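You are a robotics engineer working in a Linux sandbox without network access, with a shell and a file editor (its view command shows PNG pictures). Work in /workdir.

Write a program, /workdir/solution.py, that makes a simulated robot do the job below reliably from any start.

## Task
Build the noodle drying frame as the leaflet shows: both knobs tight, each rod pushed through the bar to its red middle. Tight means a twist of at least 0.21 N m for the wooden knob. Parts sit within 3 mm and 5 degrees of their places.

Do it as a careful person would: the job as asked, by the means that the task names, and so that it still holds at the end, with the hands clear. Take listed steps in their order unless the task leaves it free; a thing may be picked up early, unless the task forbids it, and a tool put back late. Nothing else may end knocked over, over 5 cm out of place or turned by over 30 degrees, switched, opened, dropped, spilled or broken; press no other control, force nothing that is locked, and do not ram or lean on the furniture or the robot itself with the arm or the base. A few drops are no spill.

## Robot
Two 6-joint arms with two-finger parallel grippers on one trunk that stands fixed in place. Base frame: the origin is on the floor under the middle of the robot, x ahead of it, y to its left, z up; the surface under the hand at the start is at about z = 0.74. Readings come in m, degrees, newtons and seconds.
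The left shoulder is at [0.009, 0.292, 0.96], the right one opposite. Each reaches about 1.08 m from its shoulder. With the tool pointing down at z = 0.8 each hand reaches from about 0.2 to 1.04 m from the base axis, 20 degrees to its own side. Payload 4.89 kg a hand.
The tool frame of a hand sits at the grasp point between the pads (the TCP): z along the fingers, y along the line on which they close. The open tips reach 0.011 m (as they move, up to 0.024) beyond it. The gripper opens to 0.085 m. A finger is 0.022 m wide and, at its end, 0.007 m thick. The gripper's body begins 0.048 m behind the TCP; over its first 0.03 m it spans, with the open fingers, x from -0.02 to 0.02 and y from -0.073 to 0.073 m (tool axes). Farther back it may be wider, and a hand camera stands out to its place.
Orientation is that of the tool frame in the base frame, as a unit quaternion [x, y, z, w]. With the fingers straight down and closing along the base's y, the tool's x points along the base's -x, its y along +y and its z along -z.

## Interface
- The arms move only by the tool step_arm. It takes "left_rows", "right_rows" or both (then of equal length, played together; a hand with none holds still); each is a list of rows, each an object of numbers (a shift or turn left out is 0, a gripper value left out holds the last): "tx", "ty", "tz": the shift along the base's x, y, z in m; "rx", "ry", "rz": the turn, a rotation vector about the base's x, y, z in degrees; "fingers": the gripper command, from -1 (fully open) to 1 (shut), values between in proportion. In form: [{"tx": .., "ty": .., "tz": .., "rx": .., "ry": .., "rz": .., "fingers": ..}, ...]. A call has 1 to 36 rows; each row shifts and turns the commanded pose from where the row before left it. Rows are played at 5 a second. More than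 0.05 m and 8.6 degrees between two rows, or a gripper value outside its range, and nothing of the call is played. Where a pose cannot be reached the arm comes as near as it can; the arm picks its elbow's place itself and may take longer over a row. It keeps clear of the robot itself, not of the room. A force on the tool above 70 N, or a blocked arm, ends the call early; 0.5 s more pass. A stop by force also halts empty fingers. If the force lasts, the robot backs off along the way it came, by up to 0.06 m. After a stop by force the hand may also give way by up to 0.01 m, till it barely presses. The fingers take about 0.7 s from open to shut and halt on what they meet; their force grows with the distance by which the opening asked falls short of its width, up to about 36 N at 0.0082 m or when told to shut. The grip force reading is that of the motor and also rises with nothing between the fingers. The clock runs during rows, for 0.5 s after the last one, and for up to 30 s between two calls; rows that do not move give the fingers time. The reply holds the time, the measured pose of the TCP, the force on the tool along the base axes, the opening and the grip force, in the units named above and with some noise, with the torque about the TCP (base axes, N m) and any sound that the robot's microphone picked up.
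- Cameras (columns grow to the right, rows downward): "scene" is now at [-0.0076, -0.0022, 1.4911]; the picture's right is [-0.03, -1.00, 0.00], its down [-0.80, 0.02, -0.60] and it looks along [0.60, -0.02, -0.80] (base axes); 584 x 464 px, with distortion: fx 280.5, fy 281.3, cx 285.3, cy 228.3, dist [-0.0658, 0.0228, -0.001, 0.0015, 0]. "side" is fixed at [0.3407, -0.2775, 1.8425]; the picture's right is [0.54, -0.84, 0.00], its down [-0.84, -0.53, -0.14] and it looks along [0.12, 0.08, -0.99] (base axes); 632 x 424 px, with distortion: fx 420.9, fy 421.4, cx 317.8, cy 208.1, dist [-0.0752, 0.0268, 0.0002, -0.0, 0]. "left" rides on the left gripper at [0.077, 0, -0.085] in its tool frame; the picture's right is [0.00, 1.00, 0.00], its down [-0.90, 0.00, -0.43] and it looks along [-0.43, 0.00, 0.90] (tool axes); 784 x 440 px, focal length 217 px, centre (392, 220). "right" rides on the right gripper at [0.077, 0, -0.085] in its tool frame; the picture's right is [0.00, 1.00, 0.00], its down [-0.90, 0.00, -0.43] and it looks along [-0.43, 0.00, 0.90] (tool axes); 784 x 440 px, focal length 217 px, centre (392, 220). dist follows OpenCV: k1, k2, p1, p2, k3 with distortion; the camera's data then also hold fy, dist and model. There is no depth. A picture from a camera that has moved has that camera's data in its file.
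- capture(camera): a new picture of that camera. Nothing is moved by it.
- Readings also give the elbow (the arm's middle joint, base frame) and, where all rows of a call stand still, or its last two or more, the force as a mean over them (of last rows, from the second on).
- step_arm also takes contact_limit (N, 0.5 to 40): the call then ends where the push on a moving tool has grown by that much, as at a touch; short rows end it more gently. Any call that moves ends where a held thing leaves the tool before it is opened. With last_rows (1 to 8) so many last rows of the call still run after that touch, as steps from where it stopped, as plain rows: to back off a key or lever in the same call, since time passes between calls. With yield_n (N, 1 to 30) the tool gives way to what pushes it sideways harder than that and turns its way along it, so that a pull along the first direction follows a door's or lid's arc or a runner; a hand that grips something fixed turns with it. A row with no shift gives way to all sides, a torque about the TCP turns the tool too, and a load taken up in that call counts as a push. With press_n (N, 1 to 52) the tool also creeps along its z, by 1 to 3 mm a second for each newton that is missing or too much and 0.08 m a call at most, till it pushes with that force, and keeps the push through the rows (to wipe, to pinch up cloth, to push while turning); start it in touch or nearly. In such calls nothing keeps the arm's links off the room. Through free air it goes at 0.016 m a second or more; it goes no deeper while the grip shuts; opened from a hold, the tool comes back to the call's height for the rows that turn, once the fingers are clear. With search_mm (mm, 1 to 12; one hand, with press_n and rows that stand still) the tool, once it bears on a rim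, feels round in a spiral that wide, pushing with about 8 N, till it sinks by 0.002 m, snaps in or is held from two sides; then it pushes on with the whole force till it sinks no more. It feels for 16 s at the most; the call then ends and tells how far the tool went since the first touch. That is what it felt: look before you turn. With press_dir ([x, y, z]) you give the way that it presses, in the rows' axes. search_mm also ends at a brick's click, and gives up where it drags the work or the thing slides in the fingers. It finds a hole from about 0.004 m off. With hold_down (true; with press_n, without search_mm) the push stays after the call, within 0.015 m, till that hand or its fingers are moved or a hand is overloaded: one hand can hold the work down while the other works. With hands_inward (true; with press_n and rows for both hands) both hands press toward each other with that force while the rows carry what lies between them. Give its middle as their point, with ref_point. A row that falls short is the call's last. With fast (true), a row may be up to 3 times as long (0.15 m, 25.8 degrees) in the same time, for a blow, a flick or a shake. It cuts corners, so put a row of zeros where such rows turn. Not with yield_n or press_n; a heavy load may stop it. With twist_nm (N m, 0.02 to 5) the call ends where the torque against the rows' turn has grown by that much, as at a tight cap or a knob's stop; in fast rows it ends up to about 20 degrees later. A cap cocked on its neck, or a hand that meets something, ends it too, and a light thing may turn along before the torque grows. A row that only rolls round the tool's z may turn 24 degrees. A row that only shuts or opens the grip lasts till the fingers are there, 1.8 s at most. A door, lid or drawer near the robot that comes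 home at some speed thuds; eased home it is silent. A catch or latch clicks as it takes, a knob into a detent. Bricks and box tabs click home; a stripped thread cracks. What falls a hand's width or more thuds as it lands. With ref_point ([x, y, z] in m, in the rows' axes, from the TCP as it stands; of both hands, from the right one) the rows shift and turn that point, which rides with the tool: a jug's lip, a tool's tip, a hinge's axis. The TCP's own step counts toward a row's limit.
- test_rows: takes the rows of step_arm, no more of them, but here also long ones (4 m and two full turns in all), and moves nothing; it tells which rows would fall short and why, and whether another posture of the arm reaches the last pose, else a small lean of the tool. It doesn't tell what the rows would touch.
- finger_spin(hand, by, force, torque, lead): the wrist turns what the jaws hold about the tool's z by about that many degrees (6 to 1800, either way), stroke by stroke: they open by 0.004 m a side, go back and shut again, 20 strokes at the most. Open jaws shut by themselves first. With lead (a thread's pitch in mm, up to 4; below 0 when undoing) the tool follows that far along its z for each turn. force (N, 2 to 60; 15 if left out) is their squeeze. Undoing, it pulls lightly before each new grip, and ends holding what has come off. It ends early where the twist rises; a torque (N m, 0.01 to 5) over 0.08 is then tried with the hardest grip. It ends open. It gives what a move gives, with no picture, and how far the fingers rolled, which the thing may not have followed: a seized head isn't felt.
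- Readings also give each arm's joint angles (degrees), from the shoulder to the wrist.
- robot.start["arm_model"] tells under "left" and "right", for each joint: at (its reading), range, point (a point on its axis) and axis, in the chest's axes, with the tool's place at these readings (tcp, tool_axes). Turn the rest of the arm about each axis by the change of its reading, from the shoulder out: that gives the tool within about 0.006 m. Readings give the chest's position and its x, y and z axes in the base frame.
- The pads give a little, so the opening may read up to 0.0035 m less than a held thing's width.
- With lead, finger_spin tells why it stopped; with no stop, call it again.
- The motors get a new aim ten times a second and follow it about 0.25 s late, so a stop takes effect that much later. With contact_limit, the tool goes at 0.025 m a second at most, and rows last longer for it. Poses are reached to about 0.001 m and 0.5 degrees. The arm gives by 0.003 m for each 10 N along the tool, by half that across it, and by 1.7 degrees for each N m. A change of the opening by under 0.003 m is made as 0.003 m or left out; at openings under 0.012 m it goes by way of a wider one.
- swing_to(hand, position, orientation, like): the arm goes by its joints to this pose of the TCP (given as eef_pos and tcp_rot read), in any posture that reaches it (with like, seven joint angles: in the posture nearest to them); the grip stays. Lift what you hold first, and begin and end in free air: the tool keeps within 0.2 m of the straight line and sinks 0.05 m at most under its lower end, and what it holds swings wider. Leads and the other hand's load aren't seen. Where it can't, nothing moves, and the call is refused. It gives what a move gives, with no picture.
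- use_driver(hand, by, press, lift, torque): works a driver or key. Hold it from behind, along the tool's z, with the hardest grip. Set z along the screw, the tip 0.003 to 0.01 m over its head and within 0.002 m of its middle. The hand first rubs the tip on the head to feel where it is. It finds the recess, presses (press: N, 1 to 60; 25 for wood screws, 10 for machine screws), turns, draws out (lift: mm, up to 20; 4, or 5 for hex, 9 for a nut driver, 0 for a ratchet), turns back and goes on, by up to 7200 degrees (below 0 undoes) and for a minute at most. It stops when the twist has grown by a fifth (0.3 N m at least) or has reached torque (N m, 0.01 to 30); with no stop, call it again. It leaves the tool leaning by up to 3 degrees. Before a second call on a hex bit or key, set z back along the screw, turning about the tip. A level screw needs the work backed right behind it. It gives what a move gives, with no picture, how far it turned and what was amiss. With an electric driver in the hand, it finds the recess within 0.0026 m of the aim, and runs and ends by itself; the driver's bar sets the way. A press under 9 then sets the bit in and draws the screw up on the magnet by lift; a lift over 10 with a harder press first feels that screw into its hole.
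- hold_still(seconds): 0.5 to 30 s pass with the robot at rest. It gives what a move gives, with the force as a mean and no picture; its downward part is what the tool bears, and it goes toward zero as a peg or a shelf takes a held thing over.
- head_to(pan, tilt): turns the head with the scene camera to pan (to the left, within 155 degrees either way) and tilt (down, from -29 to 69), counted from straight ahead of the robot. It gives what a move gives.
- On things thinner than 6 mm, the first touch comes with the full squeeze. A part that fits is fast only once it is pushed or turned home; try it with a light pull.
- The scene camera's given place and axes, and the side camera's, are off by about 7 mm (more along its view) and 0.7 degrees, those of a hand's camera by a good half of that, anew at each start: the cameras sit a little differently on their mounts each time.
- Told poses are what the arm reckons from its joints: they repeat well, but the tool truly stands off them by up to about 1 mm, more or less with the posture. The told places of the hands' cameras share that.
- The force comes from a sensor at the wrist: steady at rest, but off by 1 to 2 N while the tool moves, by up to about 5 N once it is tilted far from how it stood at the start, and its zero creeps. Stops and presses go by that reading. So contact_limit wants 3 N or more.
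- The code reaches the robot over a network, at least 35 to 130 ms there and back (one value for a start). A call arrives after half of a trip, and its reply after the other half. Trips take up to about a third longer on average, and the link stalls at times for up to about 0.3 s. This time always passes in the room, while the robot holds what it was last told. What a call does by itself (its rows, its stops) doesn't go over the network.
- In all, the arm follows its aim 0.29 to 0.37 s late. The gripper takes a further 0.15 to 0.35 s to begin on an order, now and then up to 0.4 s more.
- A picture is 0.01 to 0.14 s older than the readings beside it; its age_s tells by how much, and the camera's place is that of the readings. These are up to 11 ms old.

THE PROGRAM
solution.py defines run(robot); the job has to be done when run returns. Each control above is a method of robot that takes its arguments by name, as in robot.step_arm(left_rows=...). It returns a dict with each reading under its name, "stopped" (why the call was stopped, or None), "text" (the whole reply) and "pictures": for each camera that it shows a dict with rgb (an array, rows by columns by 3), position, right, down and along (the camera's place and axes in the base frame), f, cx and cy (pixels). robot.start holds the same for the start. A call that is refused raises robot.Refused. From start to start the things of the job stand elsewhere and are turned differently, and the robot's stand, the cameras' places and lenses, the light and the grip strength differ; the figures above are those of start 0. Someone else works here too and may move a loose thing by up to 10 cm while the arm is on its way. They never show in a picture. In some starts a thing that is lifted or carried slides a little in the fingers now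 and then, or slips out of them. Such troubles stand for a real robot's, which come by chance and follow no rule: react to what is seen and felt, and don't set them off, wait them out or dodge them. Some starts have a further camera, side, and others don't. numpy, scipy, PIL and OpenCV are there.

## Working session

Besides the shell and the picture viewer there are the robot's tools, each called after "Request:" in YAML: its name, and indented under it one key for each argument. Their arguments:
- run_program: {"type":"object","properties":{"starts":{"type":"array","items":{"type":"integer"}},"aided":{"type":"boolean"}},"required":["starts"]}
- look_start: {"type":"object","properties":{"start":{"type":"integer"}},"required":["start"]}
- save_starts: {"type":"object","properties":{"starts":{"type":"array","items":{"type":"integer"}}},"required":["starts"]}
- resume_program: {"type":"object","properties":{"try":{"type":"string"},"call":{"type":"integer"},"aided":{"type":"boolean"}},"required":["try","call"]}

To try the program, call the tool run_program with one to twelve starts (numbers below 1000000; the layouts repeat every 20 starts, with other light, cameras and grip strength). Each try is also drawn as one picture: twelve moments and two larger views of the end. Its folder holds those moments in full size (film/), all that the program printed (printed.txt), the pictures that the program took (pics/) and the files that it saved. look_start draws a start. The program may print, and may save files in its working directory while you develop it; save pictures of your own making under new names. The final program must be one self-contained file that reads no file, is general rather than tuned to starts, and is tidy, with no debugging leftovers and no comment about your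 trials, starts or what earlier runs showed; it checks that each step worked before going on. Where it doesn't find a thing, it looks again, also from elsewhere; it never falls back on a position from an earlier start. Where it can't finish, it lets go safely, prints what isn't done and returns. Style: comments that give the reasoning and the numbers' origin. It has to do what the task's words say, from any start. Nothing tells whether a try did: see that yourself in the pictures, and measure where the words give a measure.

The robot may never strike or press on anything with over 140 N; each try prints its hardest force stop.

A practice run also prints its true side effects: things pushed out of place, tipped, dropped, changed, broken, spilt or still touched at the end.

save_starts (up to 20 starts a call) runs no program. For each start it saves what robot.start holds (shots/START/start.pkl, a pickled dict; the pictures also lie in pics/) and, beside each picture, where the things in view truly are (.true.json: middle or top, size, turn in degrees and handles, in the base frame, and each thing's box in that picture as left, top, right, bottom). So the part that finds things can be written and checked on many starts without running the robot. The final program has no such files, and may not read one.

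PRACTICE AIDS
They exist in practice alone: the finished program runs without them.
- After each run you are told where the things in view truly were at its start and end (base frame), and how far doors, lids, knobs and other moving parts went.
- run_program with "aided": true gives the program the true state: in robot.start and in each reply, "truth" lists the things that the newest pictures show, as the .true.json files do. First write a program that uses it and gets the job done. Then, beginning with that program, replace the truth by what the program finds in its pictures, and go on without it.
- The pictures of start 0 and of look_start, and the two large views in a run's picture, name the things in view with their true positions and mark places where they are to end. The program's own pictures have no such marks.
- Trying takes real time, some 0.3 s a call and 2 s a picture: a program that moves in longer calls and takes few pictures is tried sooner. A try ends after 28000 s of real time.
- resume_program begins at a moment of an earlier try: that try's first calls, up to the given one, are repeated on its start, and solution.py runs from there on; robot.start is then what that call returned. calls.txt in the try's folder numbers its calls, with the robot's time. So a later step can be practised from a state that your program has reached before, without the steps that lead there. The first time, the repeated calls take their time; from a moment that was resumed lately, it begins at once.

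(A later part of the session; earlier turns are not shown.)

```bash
# kinematic mock with perfect vision, for the planner
exec(open('/workdir/dev.py').read())
class Fake:
    Refused=RuntimeError
    def __init__(s,st): s.start=st; s.st={k:v for k,v in st.items() if k!='pictures'}; s.t=0; s.n=0; s.A={h:Arm(st,h) for h in HANDS}; s.job=None; s.trace=[]
    def step_arm(s,left_rows=None,right_rows=None,**k):
        h='left' if left_rows else 'right'; rows=left_rows or right_rows; assert len(rows)<=36; T=tcp(s.st,h); s.n+=1
        q0=s.A[h].solve(T)[0]
        for r in rows:
            d=np.array([r.get(a,0.) for a in('tx','ty','tz','rx','ry','rz')]); assert norm(d[:3])<=.05 and norm(d[3:])<=8.6
            T=changed(T,d); q,sp=s.A[h].solve(T); s.t+=max(.2,norm(d[:3])/.025*('contact_limit' in k))
            if sp<0 or abs(q-q0).max()>30: print('   !! joint',h,q.round(),sp,q0.round())
            q0=q
            if 'fingers' in r:
                w=(1-r['fingers'])/2*JAW; s.t+=1
                if r['fingers']==1: w=s.job.expect
                elif abs(w-.022)<1e-6 and s.job.steadying: w=.03
                s.st[h+'_gripper_width']=w
        s.t+=.6; s.st[h+'_eef_pos']=T[:3,3].tolist(); s.st[h+'_tcp_rot']=Rotation.from_matrix(T[:3,:3]).as_quat().tolist()
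        s.trace.append((h,T)); return dict(s.st,stopped=None,text='')
    def hold_still(s,seconds): s.t+=seconds; s.n+=1; return dict(s.st,stopped=None,text='')
    def finger_spin(s,hand,**k): s.t+=170; s.n+=3; return dict(s.st,stopped='the twist',text='')
class Mock(Job):
    def find_base(s):
        T=true_things(s.T); s.truth=T; s.base.pose=[t for t in T if t.kind=='base'][0].pose
    def picture(s,c): s.pics+=1
    def calibrate(s,*a):
        T=list(s.truth)
        for t in s.things:
            u=next((u for u in T if u.kind==t.kind),None)
            if u: t.pose=u.pose; T.remove(u)
        s.furnish()
    def seek(s,t,*a): return True
    def look(s,hands,*focus):
        s.pics+=len(hands)
        for t in focus:
            t.match=1
            if t.hand and s.pushing: 
                site=s.pushing; sh=site.misfit(t.pose)[0]; rest=THREAD*(site.kind=='knob')
                if sh<rest: s.glide(t.hand,s.tool_for(t,site,rest))
            if not t.hand and not t.site: t.pose=s.ground(t).settle(t.shape,t.pose[None])[0] if t.pose[2,3]<.762 and t in s.put else t.pose
        return []
    def push_down(s,p,site): s.pushing=site; super().push_down(p,site); s.pushing=None
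    def put_down(s,p): s.put.append(p); super().put_down(p); s.note('down %s %s tilt %.0f'%(p.kind,p.pose[:3,3].round(3),angle(p.pose[:3,2],Z)))
    def pick(s,part,plan):
        s.expect=plan.width; t=part.pose@plan.hold; u=plan.target@plan.hold
        s.note(f'{part.kind} {plan.hand} w{plan.width*1e3:.0f}+{(plan.opening-plan.width)*1e3:.0f} hold {(plan.hold[:3,3]*1e3).round()} pick z{t[:3,2].round(2)} x{t[:3,0].round(1)} place z{u[:3,2].round(2)} x{u[:3,0].round(1)} q{s.arms[plan.hand].solve(u)[0].round()}')
        return super().pick(part,plan)
    def watch(s,hand,target,wishes,**k):
        ok=super().watch(hand,target,wishes,**k); e=(s.tcp(hand)@CAMERA)[:3,3]-target; d=norm(e-np.atleast_2d(wishes)).min()
        if not ok or d>.06 or ('also' in k and s.verbose): print('   watch',hand,ok,e.round(2),'off %.2f'%d)
        return ok
    def note(s,t):
        if s.verbose: print('  ',t)
def mock(k,verbose=False):
    f=Fake(load(k)); j=Mock(f); f.job=j; j.T=truth(k); j.pics=0; j.pushing=None; j.put=[]; j.verbose=verbose; t0=time.time()
    try: j.build()
    except Trouble as e: print('giving up',e)
    j.leave(); print(k,'done',sum(s.done for s in j.sites),'sim %.0f calls %d pics %d cpu %.0f'%(f.t,f.n,j.pics,time.time()-t0),flush=True); return j
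if __name__=='__main__':
    for k in sys.argv[1:]: mock(int(k),len(sys.argv)<4)
E
python3 mock.py 0
```

```text
   post right w32+24 hold [-16.   0. -21.] pick z[-0.5   0.   -0.87] x[-0.9  0.   0.5] place z[ 0.87  0.   -0.5 ] x[-0.5  0.  -0.9] q[ 21.  39. 146. 243. 108.  11.]
   watch left True [0.12 0.15 0.06] off 0.07
   post left w32+24 hold [-16.   0.   9.] pick z[-0.5   0.   -0.87] x[-0.9  0.   0.5] place z[ 0.87  0.   -0.5 ] x[-0.5  0.  -0.9] q[ 37.  33. 135. 222. 121.  20.]
   watch right True [ 0.14 -0.11  0.05] off 0.08
   bar right w30+24 hold [ 0. 16.  0.] pick z[-0.  0. -1.] x[-0. -1.  0.] place z[-0.  0. -1.] x[-0. -1. -0.] q[ 26.  13.  97. 110.  90. -64.]
   watch left True [-0.2   0.11  0.07] off 0.01
   knob left w31+24 hold [ 0.  0. 21.] pick z[-0. -0. -1.] x[ 0.5  0.9 -0. ] place z[-0.  0. -1.] x[ 1. -0. -0.] q[  44.   36.   57.   94.   90. -136.]
   watch right True [-0.08 -0.2   0.04] off 0.07
   knob left w31+24 hold [ 0.  3. 21.] pick z[-0.   -0.17 -0.98] x[ 0.   1.  -0.2] place z[-0.15 -0.09 -0.98] x[ 0.9  0.5 -0.2] q[  19.   11.   93.   97.   82. -131.]
   watch right True [ 0.   -0.2   0.06] off 0.06
   rod right w10+13 hold [-15.   0. -58.] pick z[ 0.5   0.   -0.87] x[-0.9  0.  -0.5] place z[ 0.5   0.   -0.87] x[-0.9  0.  -0.5] q[ 46.  13. 108. 143. 111.  42.]
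   rod right w10+13 hold [-16.   0. -56.] pick z[ 0.34  0.   -0.94] x[-0.9  0.  -0.3] place z[ 0.34  0.   -0.94] x[-0.9  0.  -0.3] q[ 40.   9. 108. 133. 103.  38.]
   rod right w10+13 hold [-16.   0. -56.] pick z[ 0.34  0.   -0.94] x[-0.9  0.  -0.3] place z[ 0.34  0.   -0.94] x[-0.9  0.  -0.3] q[ 36.   5. 113. 134. 102.  34.]
   rod right w10+13 hold [-16.   0. -56.] pick z[ 0.34  0.   -0.94] x[-0.9  0.  -0.3] place z[ 0.34  0.   -0.94] x[-0.9  0.  -0.3] q[ 32.   1. 118. 136. 100.  30.]
   rod right w10+13 hold [-16.   0. -56.] pick z[ 0.34  0.   -0.94] x[-0.9  0.  -0.3] place z[ 0.34  0.   -0.94] x[-0.9  0.  -0.3] q[ 27.  -3. 122. 137.  99.  26.]
   rod right w10+24 hold [-16.   0. -56.] pick z[ 0.34  0.   -0.94] x[-0.9  0.  -0.3] place z[ 0.34  0.   -0.94] x[-0.9  0.  -0.3] q[ 22.  -7. 126. 137.  97.  21.]
   watch left True [-0.21  0.19  0.02] off 0.17
   watch right True [-0.13 -0.07  0.15] off 0.16
0 done 11 sim 927 calls 250 pics 124 cpu 13
```

```bash
cd /workdir && ls -la . src tmp | head -100 && wc -l src/*.py && cat src/a_geometry.py src/b_body.py
```

```text
.:
total 128
drwxr-xr-x  8 agent agent  4096 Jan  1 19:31 .
drwxr-xr-x 22 root  root   4096 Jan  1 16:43 ..
-rw-r--r--  1 agent agent   224 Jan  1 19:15 build.py
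-rw-r--r--  1 agent agent  1643 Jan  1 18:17 col.py
-rw-r--r--  1 agent agent  3047 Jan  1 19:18 dev.py
-rw-r--r--  1 agent agent  1406 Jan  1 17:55 kin0.py
-rw-r--r--  1 agent agent  2988 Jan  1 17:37 lib0.py
-rw-r--r--  1 agent agent  2635 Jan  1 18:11 m2.py
-rw-r--r--  1 agent agent  3762 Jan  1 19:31 mock.py
-rw-r--r--  1 agent agent  2890 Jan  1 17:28 ortho0.py
drwxr-xr-x  2 agent agent  4096 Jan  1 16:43 pics
drwxr-xr-x 12 agent agent  4096 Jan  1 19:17 runs
drwxr-xr-x 22 agent agent  4096 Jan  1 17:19 shots
-rw-r--r--  1 agent agent 57792 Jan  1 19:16 solution.py
drwxr-xr-x  2 agent agent  4096 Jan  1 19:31 src
drwxr-xr-x  3 agent agent  4096 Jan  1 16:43 start0
drwxr-xr-x  2 agent agent  4096 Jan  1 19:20 tmp
-rw-r--r--  1 agent agent   993 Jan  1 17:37 tools.py

src:
total 108
drwxr-xr-x 2 agent agent  4096 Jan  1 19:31 .
drwxr-xr-x 8 agent agent  4096 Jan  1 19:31 ..
-rw-r--r-- 1 agent agent 13401 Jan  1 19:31 a_geometry.py
-rw-r--r-- 1 agent agent  7517 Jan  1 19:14 b_body.py
-rw-r--r-- 1 agent agent 20151 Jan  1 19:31 c_vision.py
-rw-r--r-- 1 agent agent 11482 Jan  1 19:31 d_motion.py
-rw-r--r-- 1 agent agent  9640 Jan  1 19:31 e_scene.py
-rw-r--r-- 1 agent agent 10639 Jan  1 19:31 f_plan.py
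-rw-r--r-- 1 agent agent 16966 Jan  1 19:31 g_job.py

tmp:
total 8284
drwxr-xr-x 2 agent agent    4096 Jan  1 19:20 .
drwxr-xr-x 8 agent agent    4096 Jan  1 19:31 ..
-rw-r--r-- 1 agent agent  440547 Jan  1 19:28 a.png
-rw-r--r-- 1 agent agent   23149 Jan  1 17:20 all.txt
-rw-r--r-- 1 agent agent 2902896 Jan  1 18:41 b.png
-rw-r--r-- 1 agent agent    5601 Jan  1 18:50 cal0.pkl
-rw-r--r-- 1 agent agent    5584 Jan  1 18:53 cal0b.pkl
-rw-r--r-- 1 agent agent    5963 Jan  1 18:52 cal7.pkl
-rw-r--r-- 1 agent agent    5963 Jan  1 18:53 cal7b.pkl
-rw-r--r-- 1 agent agent     525 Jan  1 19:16 dev_survey.py
-rw-r--r-- 1 agent agent     744 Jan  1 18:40 l.py
-rw-r--r-- 1 agent agent     552 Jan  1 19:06 l2.py
-rw-r--r-- 1 agent agent 4998283 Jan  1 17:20 m.png
-rw-r--r-- 1 agent agent     806 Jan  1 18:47 t1.py
-rw-r--r-- 1 agent agent     289 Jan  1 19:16 t10.py
-rw-r--r-- 1 agent agent     568 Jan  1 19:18 t11.py
-rw-r--r-- 1 agent agent    1170 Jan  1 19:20 t12.py
-rw-r--r-- 1 agent agent     405 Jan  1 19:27 t13.py
-rw-r--r-- 1 agent agent     475 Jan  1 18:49 t2.py
-rw-r--r-- 1 agent agent    1031 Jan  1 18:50 t3.py
-rw-r--r-- 1 agent agent    1041 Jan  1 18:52 t4.py
-rw-r--r-- 1 agent agent    1403 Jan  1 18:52 t5.py
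-rw-r--r-- 1 agent agent    2179 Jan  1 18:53 t6.py
-rw-r--r-- 1 agent agent    4575 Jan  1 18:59 t7.py
-rw-r--r-- 1 agent agent    1070 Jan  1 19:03 t8.py
-rw-r--r-- 1 agent agent     609 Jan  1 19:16 t9.py
  307 src/a_geometry.py
  140 src/b_body.py
  364 src/c_vision.py
  229 src/d_motion.py
  186 src/e_scene.py
  212 src/f_plan.py
  396 src/g_job.py
 1834 total
"""Build the noodle drying frame: two posts, the bar, two knobs, then six rods.

The parts are found by fitting their known shapes to edges in the pictures, which also
calibrates the cameras. Every fit is made the same way: one hand holds the part just short of
its place, both hand cameras look, and the hand corrects until part and place line up.
Lengths are in metres, angles in degrees, poses are 4 x 4 matrices in the robot's base frame.
"""
import functools
import itertools
from collections import namedtuple

import cv2
import numpy as np
from scipy.sparse.csgraph import dijkstra
from scipy.spatial import ConvexHull
from scipy.spatial.transform import Rotation

X, Y, Z = np.eye(3)
HANDS = ('left', 'right')
OTHER = {'left': 'right', 'right': 'left'}
RNG = np.random.default_rng(1)


# --------------------------------------------------------------------------------- geometry

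def dot(a, b):
    return np.einsum('...i,...i', a, b)


def norm(v):
    return np.sqrt(dot(v, v))


def unit(v):
    return v / np.maximum(norm(v), 1e-12)[..., None]


def pose(place=(0, 0, 0), axes=np.eye(3)):
    """A pose from its origin and axes; stacks of either give a stack of poses."""
    place, axes = np.asarray(place, float), np.asarray(axes, float)
    T = np.zeros(np.broadcast_shapes(place.shape[:-1], axes.shape[:-2]) + (4, 4))
    T[..., :3, :3], T[..., :3, 3], T[..., 3, 3] = axes, place, 1
    return T


def turn(axis, degrees=1.0):
    """The turn by the rotation vector axis * degrees."""
    vector = np.radians(np.asarray(degrees, float)[..., None] * axis)
    axes = Rotation.from_rotvec(vector.reshape(-1, 3)).as_matrix()
    return pose(axes=axes.reshape(vector.shape + (3,)))


def inv(T):
    back = np.swapaxes(T[..., :3, :3], -1, -2)
    return pose(-(back @ T[..., :3, 3:])[..., 0], back)


def carry(T, points):
    return points @ np.swapaxes(T[..., :3, :3], -1, -2) + T[..., None, :3, 3]


def change(A, B):
    """Shift and rotation vector that lead from pose A to pose B, as six numbers."""
    R = B[..., :3, :3] @ np.swapaxes(A[..., :3, :3], -1, -2)
    spin = Rotation.from_matrix(R.reshape(-1, 3, 3)).as_rotvec(degrees=True)
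    return np.concatenate([B[..., :3, 3] - A[..., :3, 3], spin.reshape(R.shape[:-1])], -1)


def changed(T, step):
    """The reverse of change: T shifted, and turned about its own origin."""
    return pose(T[..., :3, 3] + step[..., :3], (turn(step[..., 3:]) @ T)[..., :3, :3])


def shifted(T, by):
    return pose(by) @ T


def aim(z, y):
    """Axes with the given z, and y as near to the given one as can be."""
    z = unit(np.asarray(z, float))
    x = unit(np.cross(y, z))
    return np.stack([x, np.cross(z, x), np.broadcast_to(z, x.shape)], -1)


def angle(u, v, axis=None):
    """Angle from u to v; signed if it is taken about an axis."""
    across = np.cross(u, v)
    return np.degrees(np.arctan2(norm(across) if axis is None else dot(across, axis), dot(u, v)))


def box(xs, ys, zs):
    """Corners of a box; a single number stands for the range from minus to plus that."""
    return np.array(list(itertools.product(*[(-r, r) if np.isscalar(r) else r
                                             for r in (xs, ys, zs)])), float)


def ring(radius, z, sides=16):
    a = (np.arange(sides) + 0.5) * 2 * np.pi / sides
    radius = radius * 2 / (1 + np.cos(np.pi / sides))     # as wide on average as the circle
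    return np.column_stack([radius * np.cos(a), radius * np.sin(a), np.full(sides, z)])


def lathe(*profile, sides=16):
    """Corners of a turned piece from its (radius, z) profile."""
    return np.vstack([ring(r, z, sides) for r, z in profile])


class Solid:
    """A convex body, held as its corners and as planes n . p + d <= 0."""

    def __init__(self, corners, planes=None):
        self.corners = corners
        self.planes = planes if planes is not None else \
            np.unique(ConvexHull(corners).equations.round(6), axis=0)
        self.low, self.high = corners.min(0), corners.max(0)

    def at(self, T):
        return Solid(carry(T, self.corners), self.planes @ inv(T))

    def grown(self, by):
        return Solid(box(*np.column_stack([self.low - by, self.high + by])),
                     self.planes - [0, 0, 0, by])

    def distance(self, points):
        """Never more than the true distance; below zero inside."""
        return (points @ self.planes[:, :3].T + self.planes[:, 3]).max(-1)

    def hides(self, eye, points, grow=0.0):
        """Which lines from the eye to the points pass through the body."""
        start = self.planes[:, :3] @ eye + self.planes[:, 3] - grow
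        end = points @ self.planes[:, :3].T + self.planes[:, 3] - grow
        cut = start / np.where(np.abs(start - end) < 1e-12, 1e-12, start - end)
        enter = np.where(start > 0, np.where(end > 0, 2, cut), 0).max(-1)
        leave = np.where((start <= 0) & (end > 0), cut, 1).min(-1)
        return (enter < leave) & (start.max() > 0)


class Shape:
    """Convex pieces and marks on them, with samples along all their edges.

    A sample knows the normals of the two faces that meet in it. From any viewpoint that tells
    whether it lies on the outline, on a visible crease, or is not to be seen.
    """

    def __init__(self, pieces, marks=(), step=0.005):
        self.solids = [Solid(corners) for corners in pieces]
        edges = []
        for corners in pieces:
            hull = ConvexHull(corners)
            normals = hull.equations[:, :3]
            for i, neighbours in enumerate(hull.neighbors):
                for j in neighbours:
                    if i < j and normals[i] @ normals[j] < 0.9999:
                        a, b = corners[np.intersect1d(hull.simplices[i], hull.simplices[j])]
                        edges.append((a, b, normals[i], normals[j], step))
        for loop, normal in marks:
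            for a, b in zip(loop, np.roll(loop, 1, 0)):
                n = unit((a + b) * [1, 1, 0]) if normal is None else normal
                edges.append((a, b, n, n, step / 2))
        samples = []
        for a, b, n1, n2, pitch in edges:
            count = max(1, round(norm(b - a) / pitch))
            samples += [(a + (b - a) * (k + 0.5) / count, unit(b - a), n1, n2)
                        for k in range(count)]
        self.points, self.along, self.n1, self.n2 = np.moveaxis(np.array(samples), 1, 0)
        bend = dot(self.n1, self.n2)
        self.mark = bend > 0.99999
        self.sharp = bend < 0.4         # a gentler bend stands for a round surface or a chamfer
        self.corners = np.vstack(pieces)

    def facing(self, eye, stride=1):
        """How far the eye stands in front of each sample's two faces."""
        return [eye @ n[::stride].T - dot(self.points, n)[::stride] for n in (self.n1, self.n2)]

    def seen(self, eye, stride=1):
        """(samples on the outline, all samples that show as an edge) for an eye."""
        f1, f2 = self.facing(eye, stride)
        outline = f1 * f2 < 0
        return outline, outline | ((self.sharp | self.mark)[::stride] & (f1 > 0) & (f2 > 0))


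# ---------------------------------------------------------------------------------- the kit
# Sizes as measured on the parts. The posts, the bar, the knobs and the rods have their origin
# in their middle and z along their length.

TABLE_Z = 0.74              # the task's figure; the pictures refine it
BOARD_THICK = 0.014
BOARD_ON_BASE = pose([0.045, 0, -0.020])        # where to begin fitting the board
POST_Y = 0.14               # mortises and pin holes, from the middle
ROD_YS = (0.10, 0.06, 0.02, -0.02, -0.06, -0.10)    # the leaflet's order: left three first
POST_OVER_BASE = 0.117      # middle to middle, as assembled
BAR_OVER_BASE = 0.217
KNOB_OVER_BAR = 0.0295
ROD_HALF, BAR_HALF = 0.11, 0.015


def bore(radius, normal, depth, z):
    """The rim of a hole in a side of the bar."""
    return carry(pose(normal * depth + z * Z, aim(normal, Z)), ring(radius, 0, 12)), normal


def mortise(y):
    return box(0.0084, (y - 0.0124, y + 0.0124), (0.013,))[[0, 1, 3, 2]], Z


SHAPES = {
    'base': Shape([np.vstack([box(0.065, 0.17, (-0.0097, 0.013)), box(0.061, 0.166, (-0.013,))])],
                  [mortise(POST_Y), mortise(-POST_Y)]),
    # The board carries the two rails of the rods' rack.
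    'board': Shape([box(0.1595, 0.4195, (-0.007, 0.0066))] +
                   [box((x - 0.005, x + 0.005), (-0.409, -0.203), (0.006, 0.0227))
                    for x in (-0.075, 0.075)], step=0.012),
    'leaflet': Shape([np.vstack([box(0.094, 0.21, (-0.1325,)), box((0.056,), 0.21, (0.1325,))])],
                     step=0.012),
    # Body, tenon, pin and threaded stud.
    'post': Shape([np.vstack([box(0.012, 0.0145, (-0.1038, 0.0857)),
                              box(0.0105, 0.016, (-0.1038, 0.0857))]),
                   np.vstack([box(0.008, 0.012, (-0.119, -0.1037)), box(0.006, 0.01, (-0.121,))]),
                   lathe((0.007, 0.0856), (0.007, 0.1087), (0.0057, 0.112)),
                   lathe((0.0025, 0.1119), (0.0025, 0.121), sides=12)], step=0.004),
    # The rods pass along the bar's x, the pins along its y.
    'bar': Shape([box(BAR_HALF, 0.014, 0.17)],
                 [bore(0.0053, s * X, BAR_HALF, z) for s in (1, -1) for z in ROD_YS] +
                 [bore(0.0073, s * Y, 0.014, z) for s in (1, -1) for z in (POST_Y, -POST_Y)]),
    # Neck and head.
    'knob': Shape([lathe((0.0106, -0.0155), (0.0106, -0.0065), sides=24),
                   lathe((0.0106, -0.0066), (0.0158, -0.0015), (0.0158, 0.0113), (0.0112, 0.0155),
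                         sides=24)], [(ring(0.0034, -0.0155, 8), -Z)], step=0.002),
    'rod': Shape([lathe((0.0033, -ROD_HALF), (0.005, -0.107), (0.005, 0.107), (0.0033, ROD_HALF))],
                 [(ring(0.005, z), None) for z in (BAR_HALF, -BAR_HALF)], step=0.006),
}
LYING = [turn(Y, 90), turn(Y, 90) @ turn(Z, 90)]
# How a thing can rest on a level top. On its side a knob leans on its narrower neck.
RESTS = {'base': [pose()], 'leaflet': [pose()], 'post': LYING, 'bar': LYING, 'rod': LYING[:1],
         'knob': [pose(), turn(Y, 180), turn(Y, 70)]}


class Thing:
    """Something with a pose that the pictures can correct; pose is None while it is lost."""

    def __init__(self, kind=None, T=None):
        self.kind, self.shape = kind, SHAPES.get(kind)
        self.pose = self.last = T
        self.anchor = None if kind else T       # where it should be, if anything tells that
        self.site = None                        # its place in the frame, once it is there
        self.hand = None                        # the hand that holds it,
        self.gripped = self.in_hand = None      # its pose in that hand at first, and now
        self.match = self.shown = self.mark = 0

    def lose(self):
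        self.last = self.pose
        self.pose = self.anchor = self.site = self.hand = None

    def solids(self):
        return [solid.at(self.pose) for solid in self.shape.solids]


def solids_of(things):
    return [solid for thing in things if thing.pose is not None for solid in thing.solids()]


class Ground:
    """A height map of the table and of what lies low on it."""
    CELL = 0.003

    def __init__(self, table_z, things):
        self.table_z = table_z
        xs, ys = np.arange(0, 1.3, self.CELL), np.arange(-1, 1, self.CELL)
        self.grid = np.stack(np.meshgrid(xs, ys, indexing='ij'), -1)
        self.top = np.full(self.grid.shape[:2], table_z)
        for solid in solids_of(things):
            if solid.high[2] < table_z + 0.07:
                (i0, j0), (i1, j1) = self.cell(solid.low), self.cell(solid.high)
                top = self.top[i0:i1 + 1, j0:j1 + 1]
                np.maximum(top, solid.high[2] * self.under(solid, self.grid[i0:i1 + 1, j0:j1 + 1]),
                           out=top)

    @staticmethod
    def under(solid, places):
        outline = ConvexHull(solid.corners[:, :2]).equations
        return (places @ outline[:, :2].T + outline[:, 2]).max(-1) < 0

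    def cell(self, points):
        index = np.rint((points[..., :2] - self.grid[0, 0]) / self.CELL).astype(int)
        return np.clip(index, 0, np.array(self.top.shape) - 1)

    def height(self, points):
        index = self.cell(points)
        return self.top[index[..., 0], index[..., 1]]

    def settle(self, shape, poses):
        """Poses let down onto the map; a long part slopes if one end comes to lie higher."""
        slopes, length = np.zeros(1), unit(poses[:, :3, 2] * [1, 1, 0])
        if shape in (SHAPES['post'], SHAPES['bar'], SHAPES['rod']):
            slopes = np.array([0, 2, -2, 4, -4, 6, -6, 9, -9, 13, -13.0])
            level = np.cross(Z, length) * np.degrees(np.arcsin(poses[:, 2, 2:3].clip(-1, 1)))
            poses = changed(poses, np.hstack([0 * level, level]))
        probes = np.vstack([shape.points[::1 + len(shape.points) // 40],
                            shape.corners[::1 + len(shape.corners) // 12]])
        arms = carry(poses, probes) - poses[:, None, :3, 3]
        need = self.height(arms + poses[:, None, :3, 3]) - arms[..., 2]
        out = dot(arms, length[:, None])
        heights = np.stack([(need - out * np.sin(np.radians(s))).max(1) for s in slopes], 1)
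        best = (heights + 2e-5 * np.abs(slopes)).argmin(1)
        rise = (heights[np.arange(len(poses)), best] - poses[:, 2, 3])[:, None] * Z
        return changed(poses, np.hstack([rise, np.cross(length, Z) * slopes[best, None]]))


# ------------------------------------------------------------------------- the robot's body

JAW = 0.085
# The hand camera in the tool frame, from the task.
CAMERA = pose([0.077, 0, -0.085], np.column_stack([Y, unit(np.array([-0.9025, 0, -0.4307])),
                                                   unit(np.array([-0.4307, 0, 0.9025]))]))


def tip_reach(width):
    """How far the fingertips stand beyond the TCP; they swing on links 57 mm long."""
    return 0.011 - 0.0432 + np.sqrt(0.05715 ** 2 - (width / 2 - 0.0051) ** 2)


def link(half_x, half_wide, a, b):
    """A finger's link between two (y, z) points."""
    a, b = np.array([0, *a]), np.array([0, *b])
    return carry(pose(a, aim(b - a, X)), box(half_wide, half_x, (-half_wide / 2,
                                                                 norm(b - a) + half_wide / 2)))


GRIPPERS = {}


def gripper(width):
    """The gripper's shape at an opening, in the tool frame, measured in pictures of it."""
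    key = round(width * 1000)
    if key not in GRIPPERS:
        y, tip = key / 2000, tip_reach(key / 1000)
        elbow = (np.interp(key, [0, 30, 85], [0.055, 0.059, 0.062]),
                 np.interp(key, [0, 30, 85], [-0.063, -0.068, -0.085]))
        finger = [np.vstack([box(0.011, (y, y + 0.0075), (tip,)),
                             box(0.011, (y, y + 0.014), (tip - 0.012, tip - 0.040))]),
                  box(0.014, (y + 0.002, y + 0.032), (tip - 0.056, tip - 0.040)),
                  link(0.0195, 0.006, (0.013, -0.078), (y + 0.0076, tip - 0.046)),
                  link(0.014, 0.007, (y + 0.0255, tip - 0.049), elbow),
                  link(0.014, 0.007, (0.03, -0.087), elbow)]
        body = [np.vstack([box(0.02, 0.036, (-0.105, -0.054)), box(0.008, 0.02, (-0.048,))]),
                lathe((0.039, -0.145), (0.039, -0.100), sides=12),
                carry(CAMERA, box(0.013, 0.013, (-0.027, -0.002))),
                box((0.03, 0.085), 0.012, (-0.125, -0.105)),
                box((-0.06, -0.03), 0.018, (-0.12, -0.085))]
        GRIPPERS[key] = Shape(finger + [c * [1, -1, 1] for c in finger] + body, step=0.006)
    return GRIPPERS[key]


class Arm:
    """Kinematics of one arm, from the model that the robot gives of itself."""
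    JOINTS = [0, 1, 3, 4, 5, 6]         # the third reading is not a joint

    def __init__(self, start, hand):
        model = start['arm_model'][hand]
        chest = pose(start['chest position'], np.array(start['chest axes']).T)
        self.home, self.limits, points, axes = (
            np.array(model[key], float)[self.JOINTS] for key in ('at', 'range', 'point', 'axis'))
        self.points, self.axes = carry(chest, points), unit(axes @ chest[:3, :3].T)
        tool = np.array(model['tool_axes'])
        self.tool = chest @ pose(model['tcp'], aim(tool[2], tool[1]))
        foot, shoulder, elbow, wrist, knuckle, flange = self.points
        side, z = self.axes[1], self.tool[:3, 2]
        # The last two axes cross in the wrist's centre.
        self.back = (self.tool[:3, 3] - knuckle) @ z
        centre = self.tool[:3, 3] - self.back * z
        self.offset = (centre - foot) @ side
        self.lengths = [norm(np.cross(b - a, side))
                        for a, b in ((foot, elbow), (elbow, wrist), (wrist, centre))]
        self.senses = np.sign([1, 1, self.axes[2] @ side, self.axes[3] @ side,
                               self.axes[4] @ np.cross(z, side), self.axes[5] @ z])
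        self.zero = self.home - self.bends(self.tool)[0]
        # The tubes and joint housings: (joints that move it, from, to, radius).
        out = side * ((shoulder - foot) @ side)
        self.tubes = [(1, foot, shoulder + 0.4 * out, 0.07), (2, shoulder, elbow + out, 0.06),
                      (2, elbow + 1.3 * out, elbow - 0.2 * out, 0.065), (3, elbow, wrist, 0.05),
                      (3, wrist + 0.3 * (wrist - knuckle), knuckle, 0.046),
                      (4, knuckle + 0.35 * (knuckle - centre), centre, 0.046),
                      (5, centre - 0.035 * z, flange, 0.046)]
        balls = [(moved, point, radius) for moved, a, b, radius in self.tubes
                 for point in np.linspace(a, b, 2 + int(norm(b - a) / 0.035))]
        self.ball_link, self.ball_place, self.ball_radius = map(np.array, zip(*balls))
        self.prisms = [(moved, Solid(carry(pose(a, aim(b - a, [1, 1, 1])),
                                           lathe((r, -r / 2), (r, norm(b - a) + r / 2), sides=8))))
                       for moved, a, b, r in self.tubes]

    def bends(self, T):
        """The joint angles but for their zeros, elbow up, and whether the pose is in reach."""
        z, (upper, fore, short) = T[..., :3, 2], self.lengths
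        centre = T[..., :3, 3] - self.back * z - self.points[0]
        out = np.hypot(centre[..., 0], centre[..., 1])
        heading = (np.arctan2(centre[..., 1], centre[..., 0])
                   - np.arcsin(np.clip(self.offset / out, -1, 1)))
        ahead = np.stack([np.cos(heading), np.sin(heading), 0 * heading], -1)
        side = np.cross(Z, ahead)
        across = unit(np.cross(z, side))
        wrist = centre - short * across
        r, h = dot(wrist, ahead), wrist[..., 2]
        span = np.hypot(r, h)
        cosine = (upper ** 2 + span ** 2 - fore ** 2) / (2 * upper * span)
        rise = np.arctan2(h, r) + np.arccos(np.clip(cosine, -1, 1))
        elbow = upper * (np.cos(rise)[..., None] * ahead + np.sin(rise)[..., None] * Z)
        forearm = (r[..., None] * ahead + h[..., None] * Z) - elbow
        bends = np.stack([angle(X, ahead, self.axes[0]), angle(Z, elbow, side),
                          angle(elbow, forearm, side), angle(forearm, across, side),
                          angle(side, z, -across) * -1, angle(across, T[..., :3, 0], z)], -1)
        return bends * self.senses, (np.abs(cosine) < 1) & (out > abs(self.offset) + 0.05)

    def solve(self, T):
        """Joint angles for tool poses, and the degrees that they keep from any limit."""
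        bends, reached = self.bends(T)
        middle = self.limits.mean(1)
        q = (bends + self.zero - middle + 180) % 360 - 180 + middle
        spare = np.minimum(q - self.limits[:, 0], self.limits[:, 1] - q)
        # With the wrist straight, or the elbow, a small move takes a large swing of the joints.
        spare[..., 4] = 65 - np.abs(q[..., 4] - 90)
        spare[..., 2] = np.minimum(spare[..., 2], q[..., 2] - 20)
        return q, np.where(reached, spare.min(-1), -90)

    def links(self, q):
        """How each link has moved from where it was at the start."""
        moves = [np.broadcast_to(np.eye(4), q.shape[:-1] + (4, 4))]
        for k, (point, axis) in enumerate(zip(self.points, self.axes)):
            moves.append(moves[-1] @ pose(point) @ turn(axis, q[..., k] - self.home[k])
                         @ pose(-point))
        return np.stack(moves, -3)

    def tcp(self, q):
        return self.links(q)[..., 6, :, :] @ self.tool

    def balls(self, q):
        moves = self.links(q)[..., self.ball_link, :3, :]
        return dot(moves[..., :3], self.ball_place[:, None]) + moves[..., 3]

    def solids(self, T, width):
        moves = self.links(self.solve(T)[0])
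        return ([solid.at(T) for solid in gripper(width).solids] +
                [solid.at(moves[moved]) for moved, solid in self.prisms])


    def guard(self, T, width):
        """The arm as the other one has to see it: the robot keeps a gap between the two."""
        return [solid.grown(0.01) for solid in self.solids(T, width)]
```

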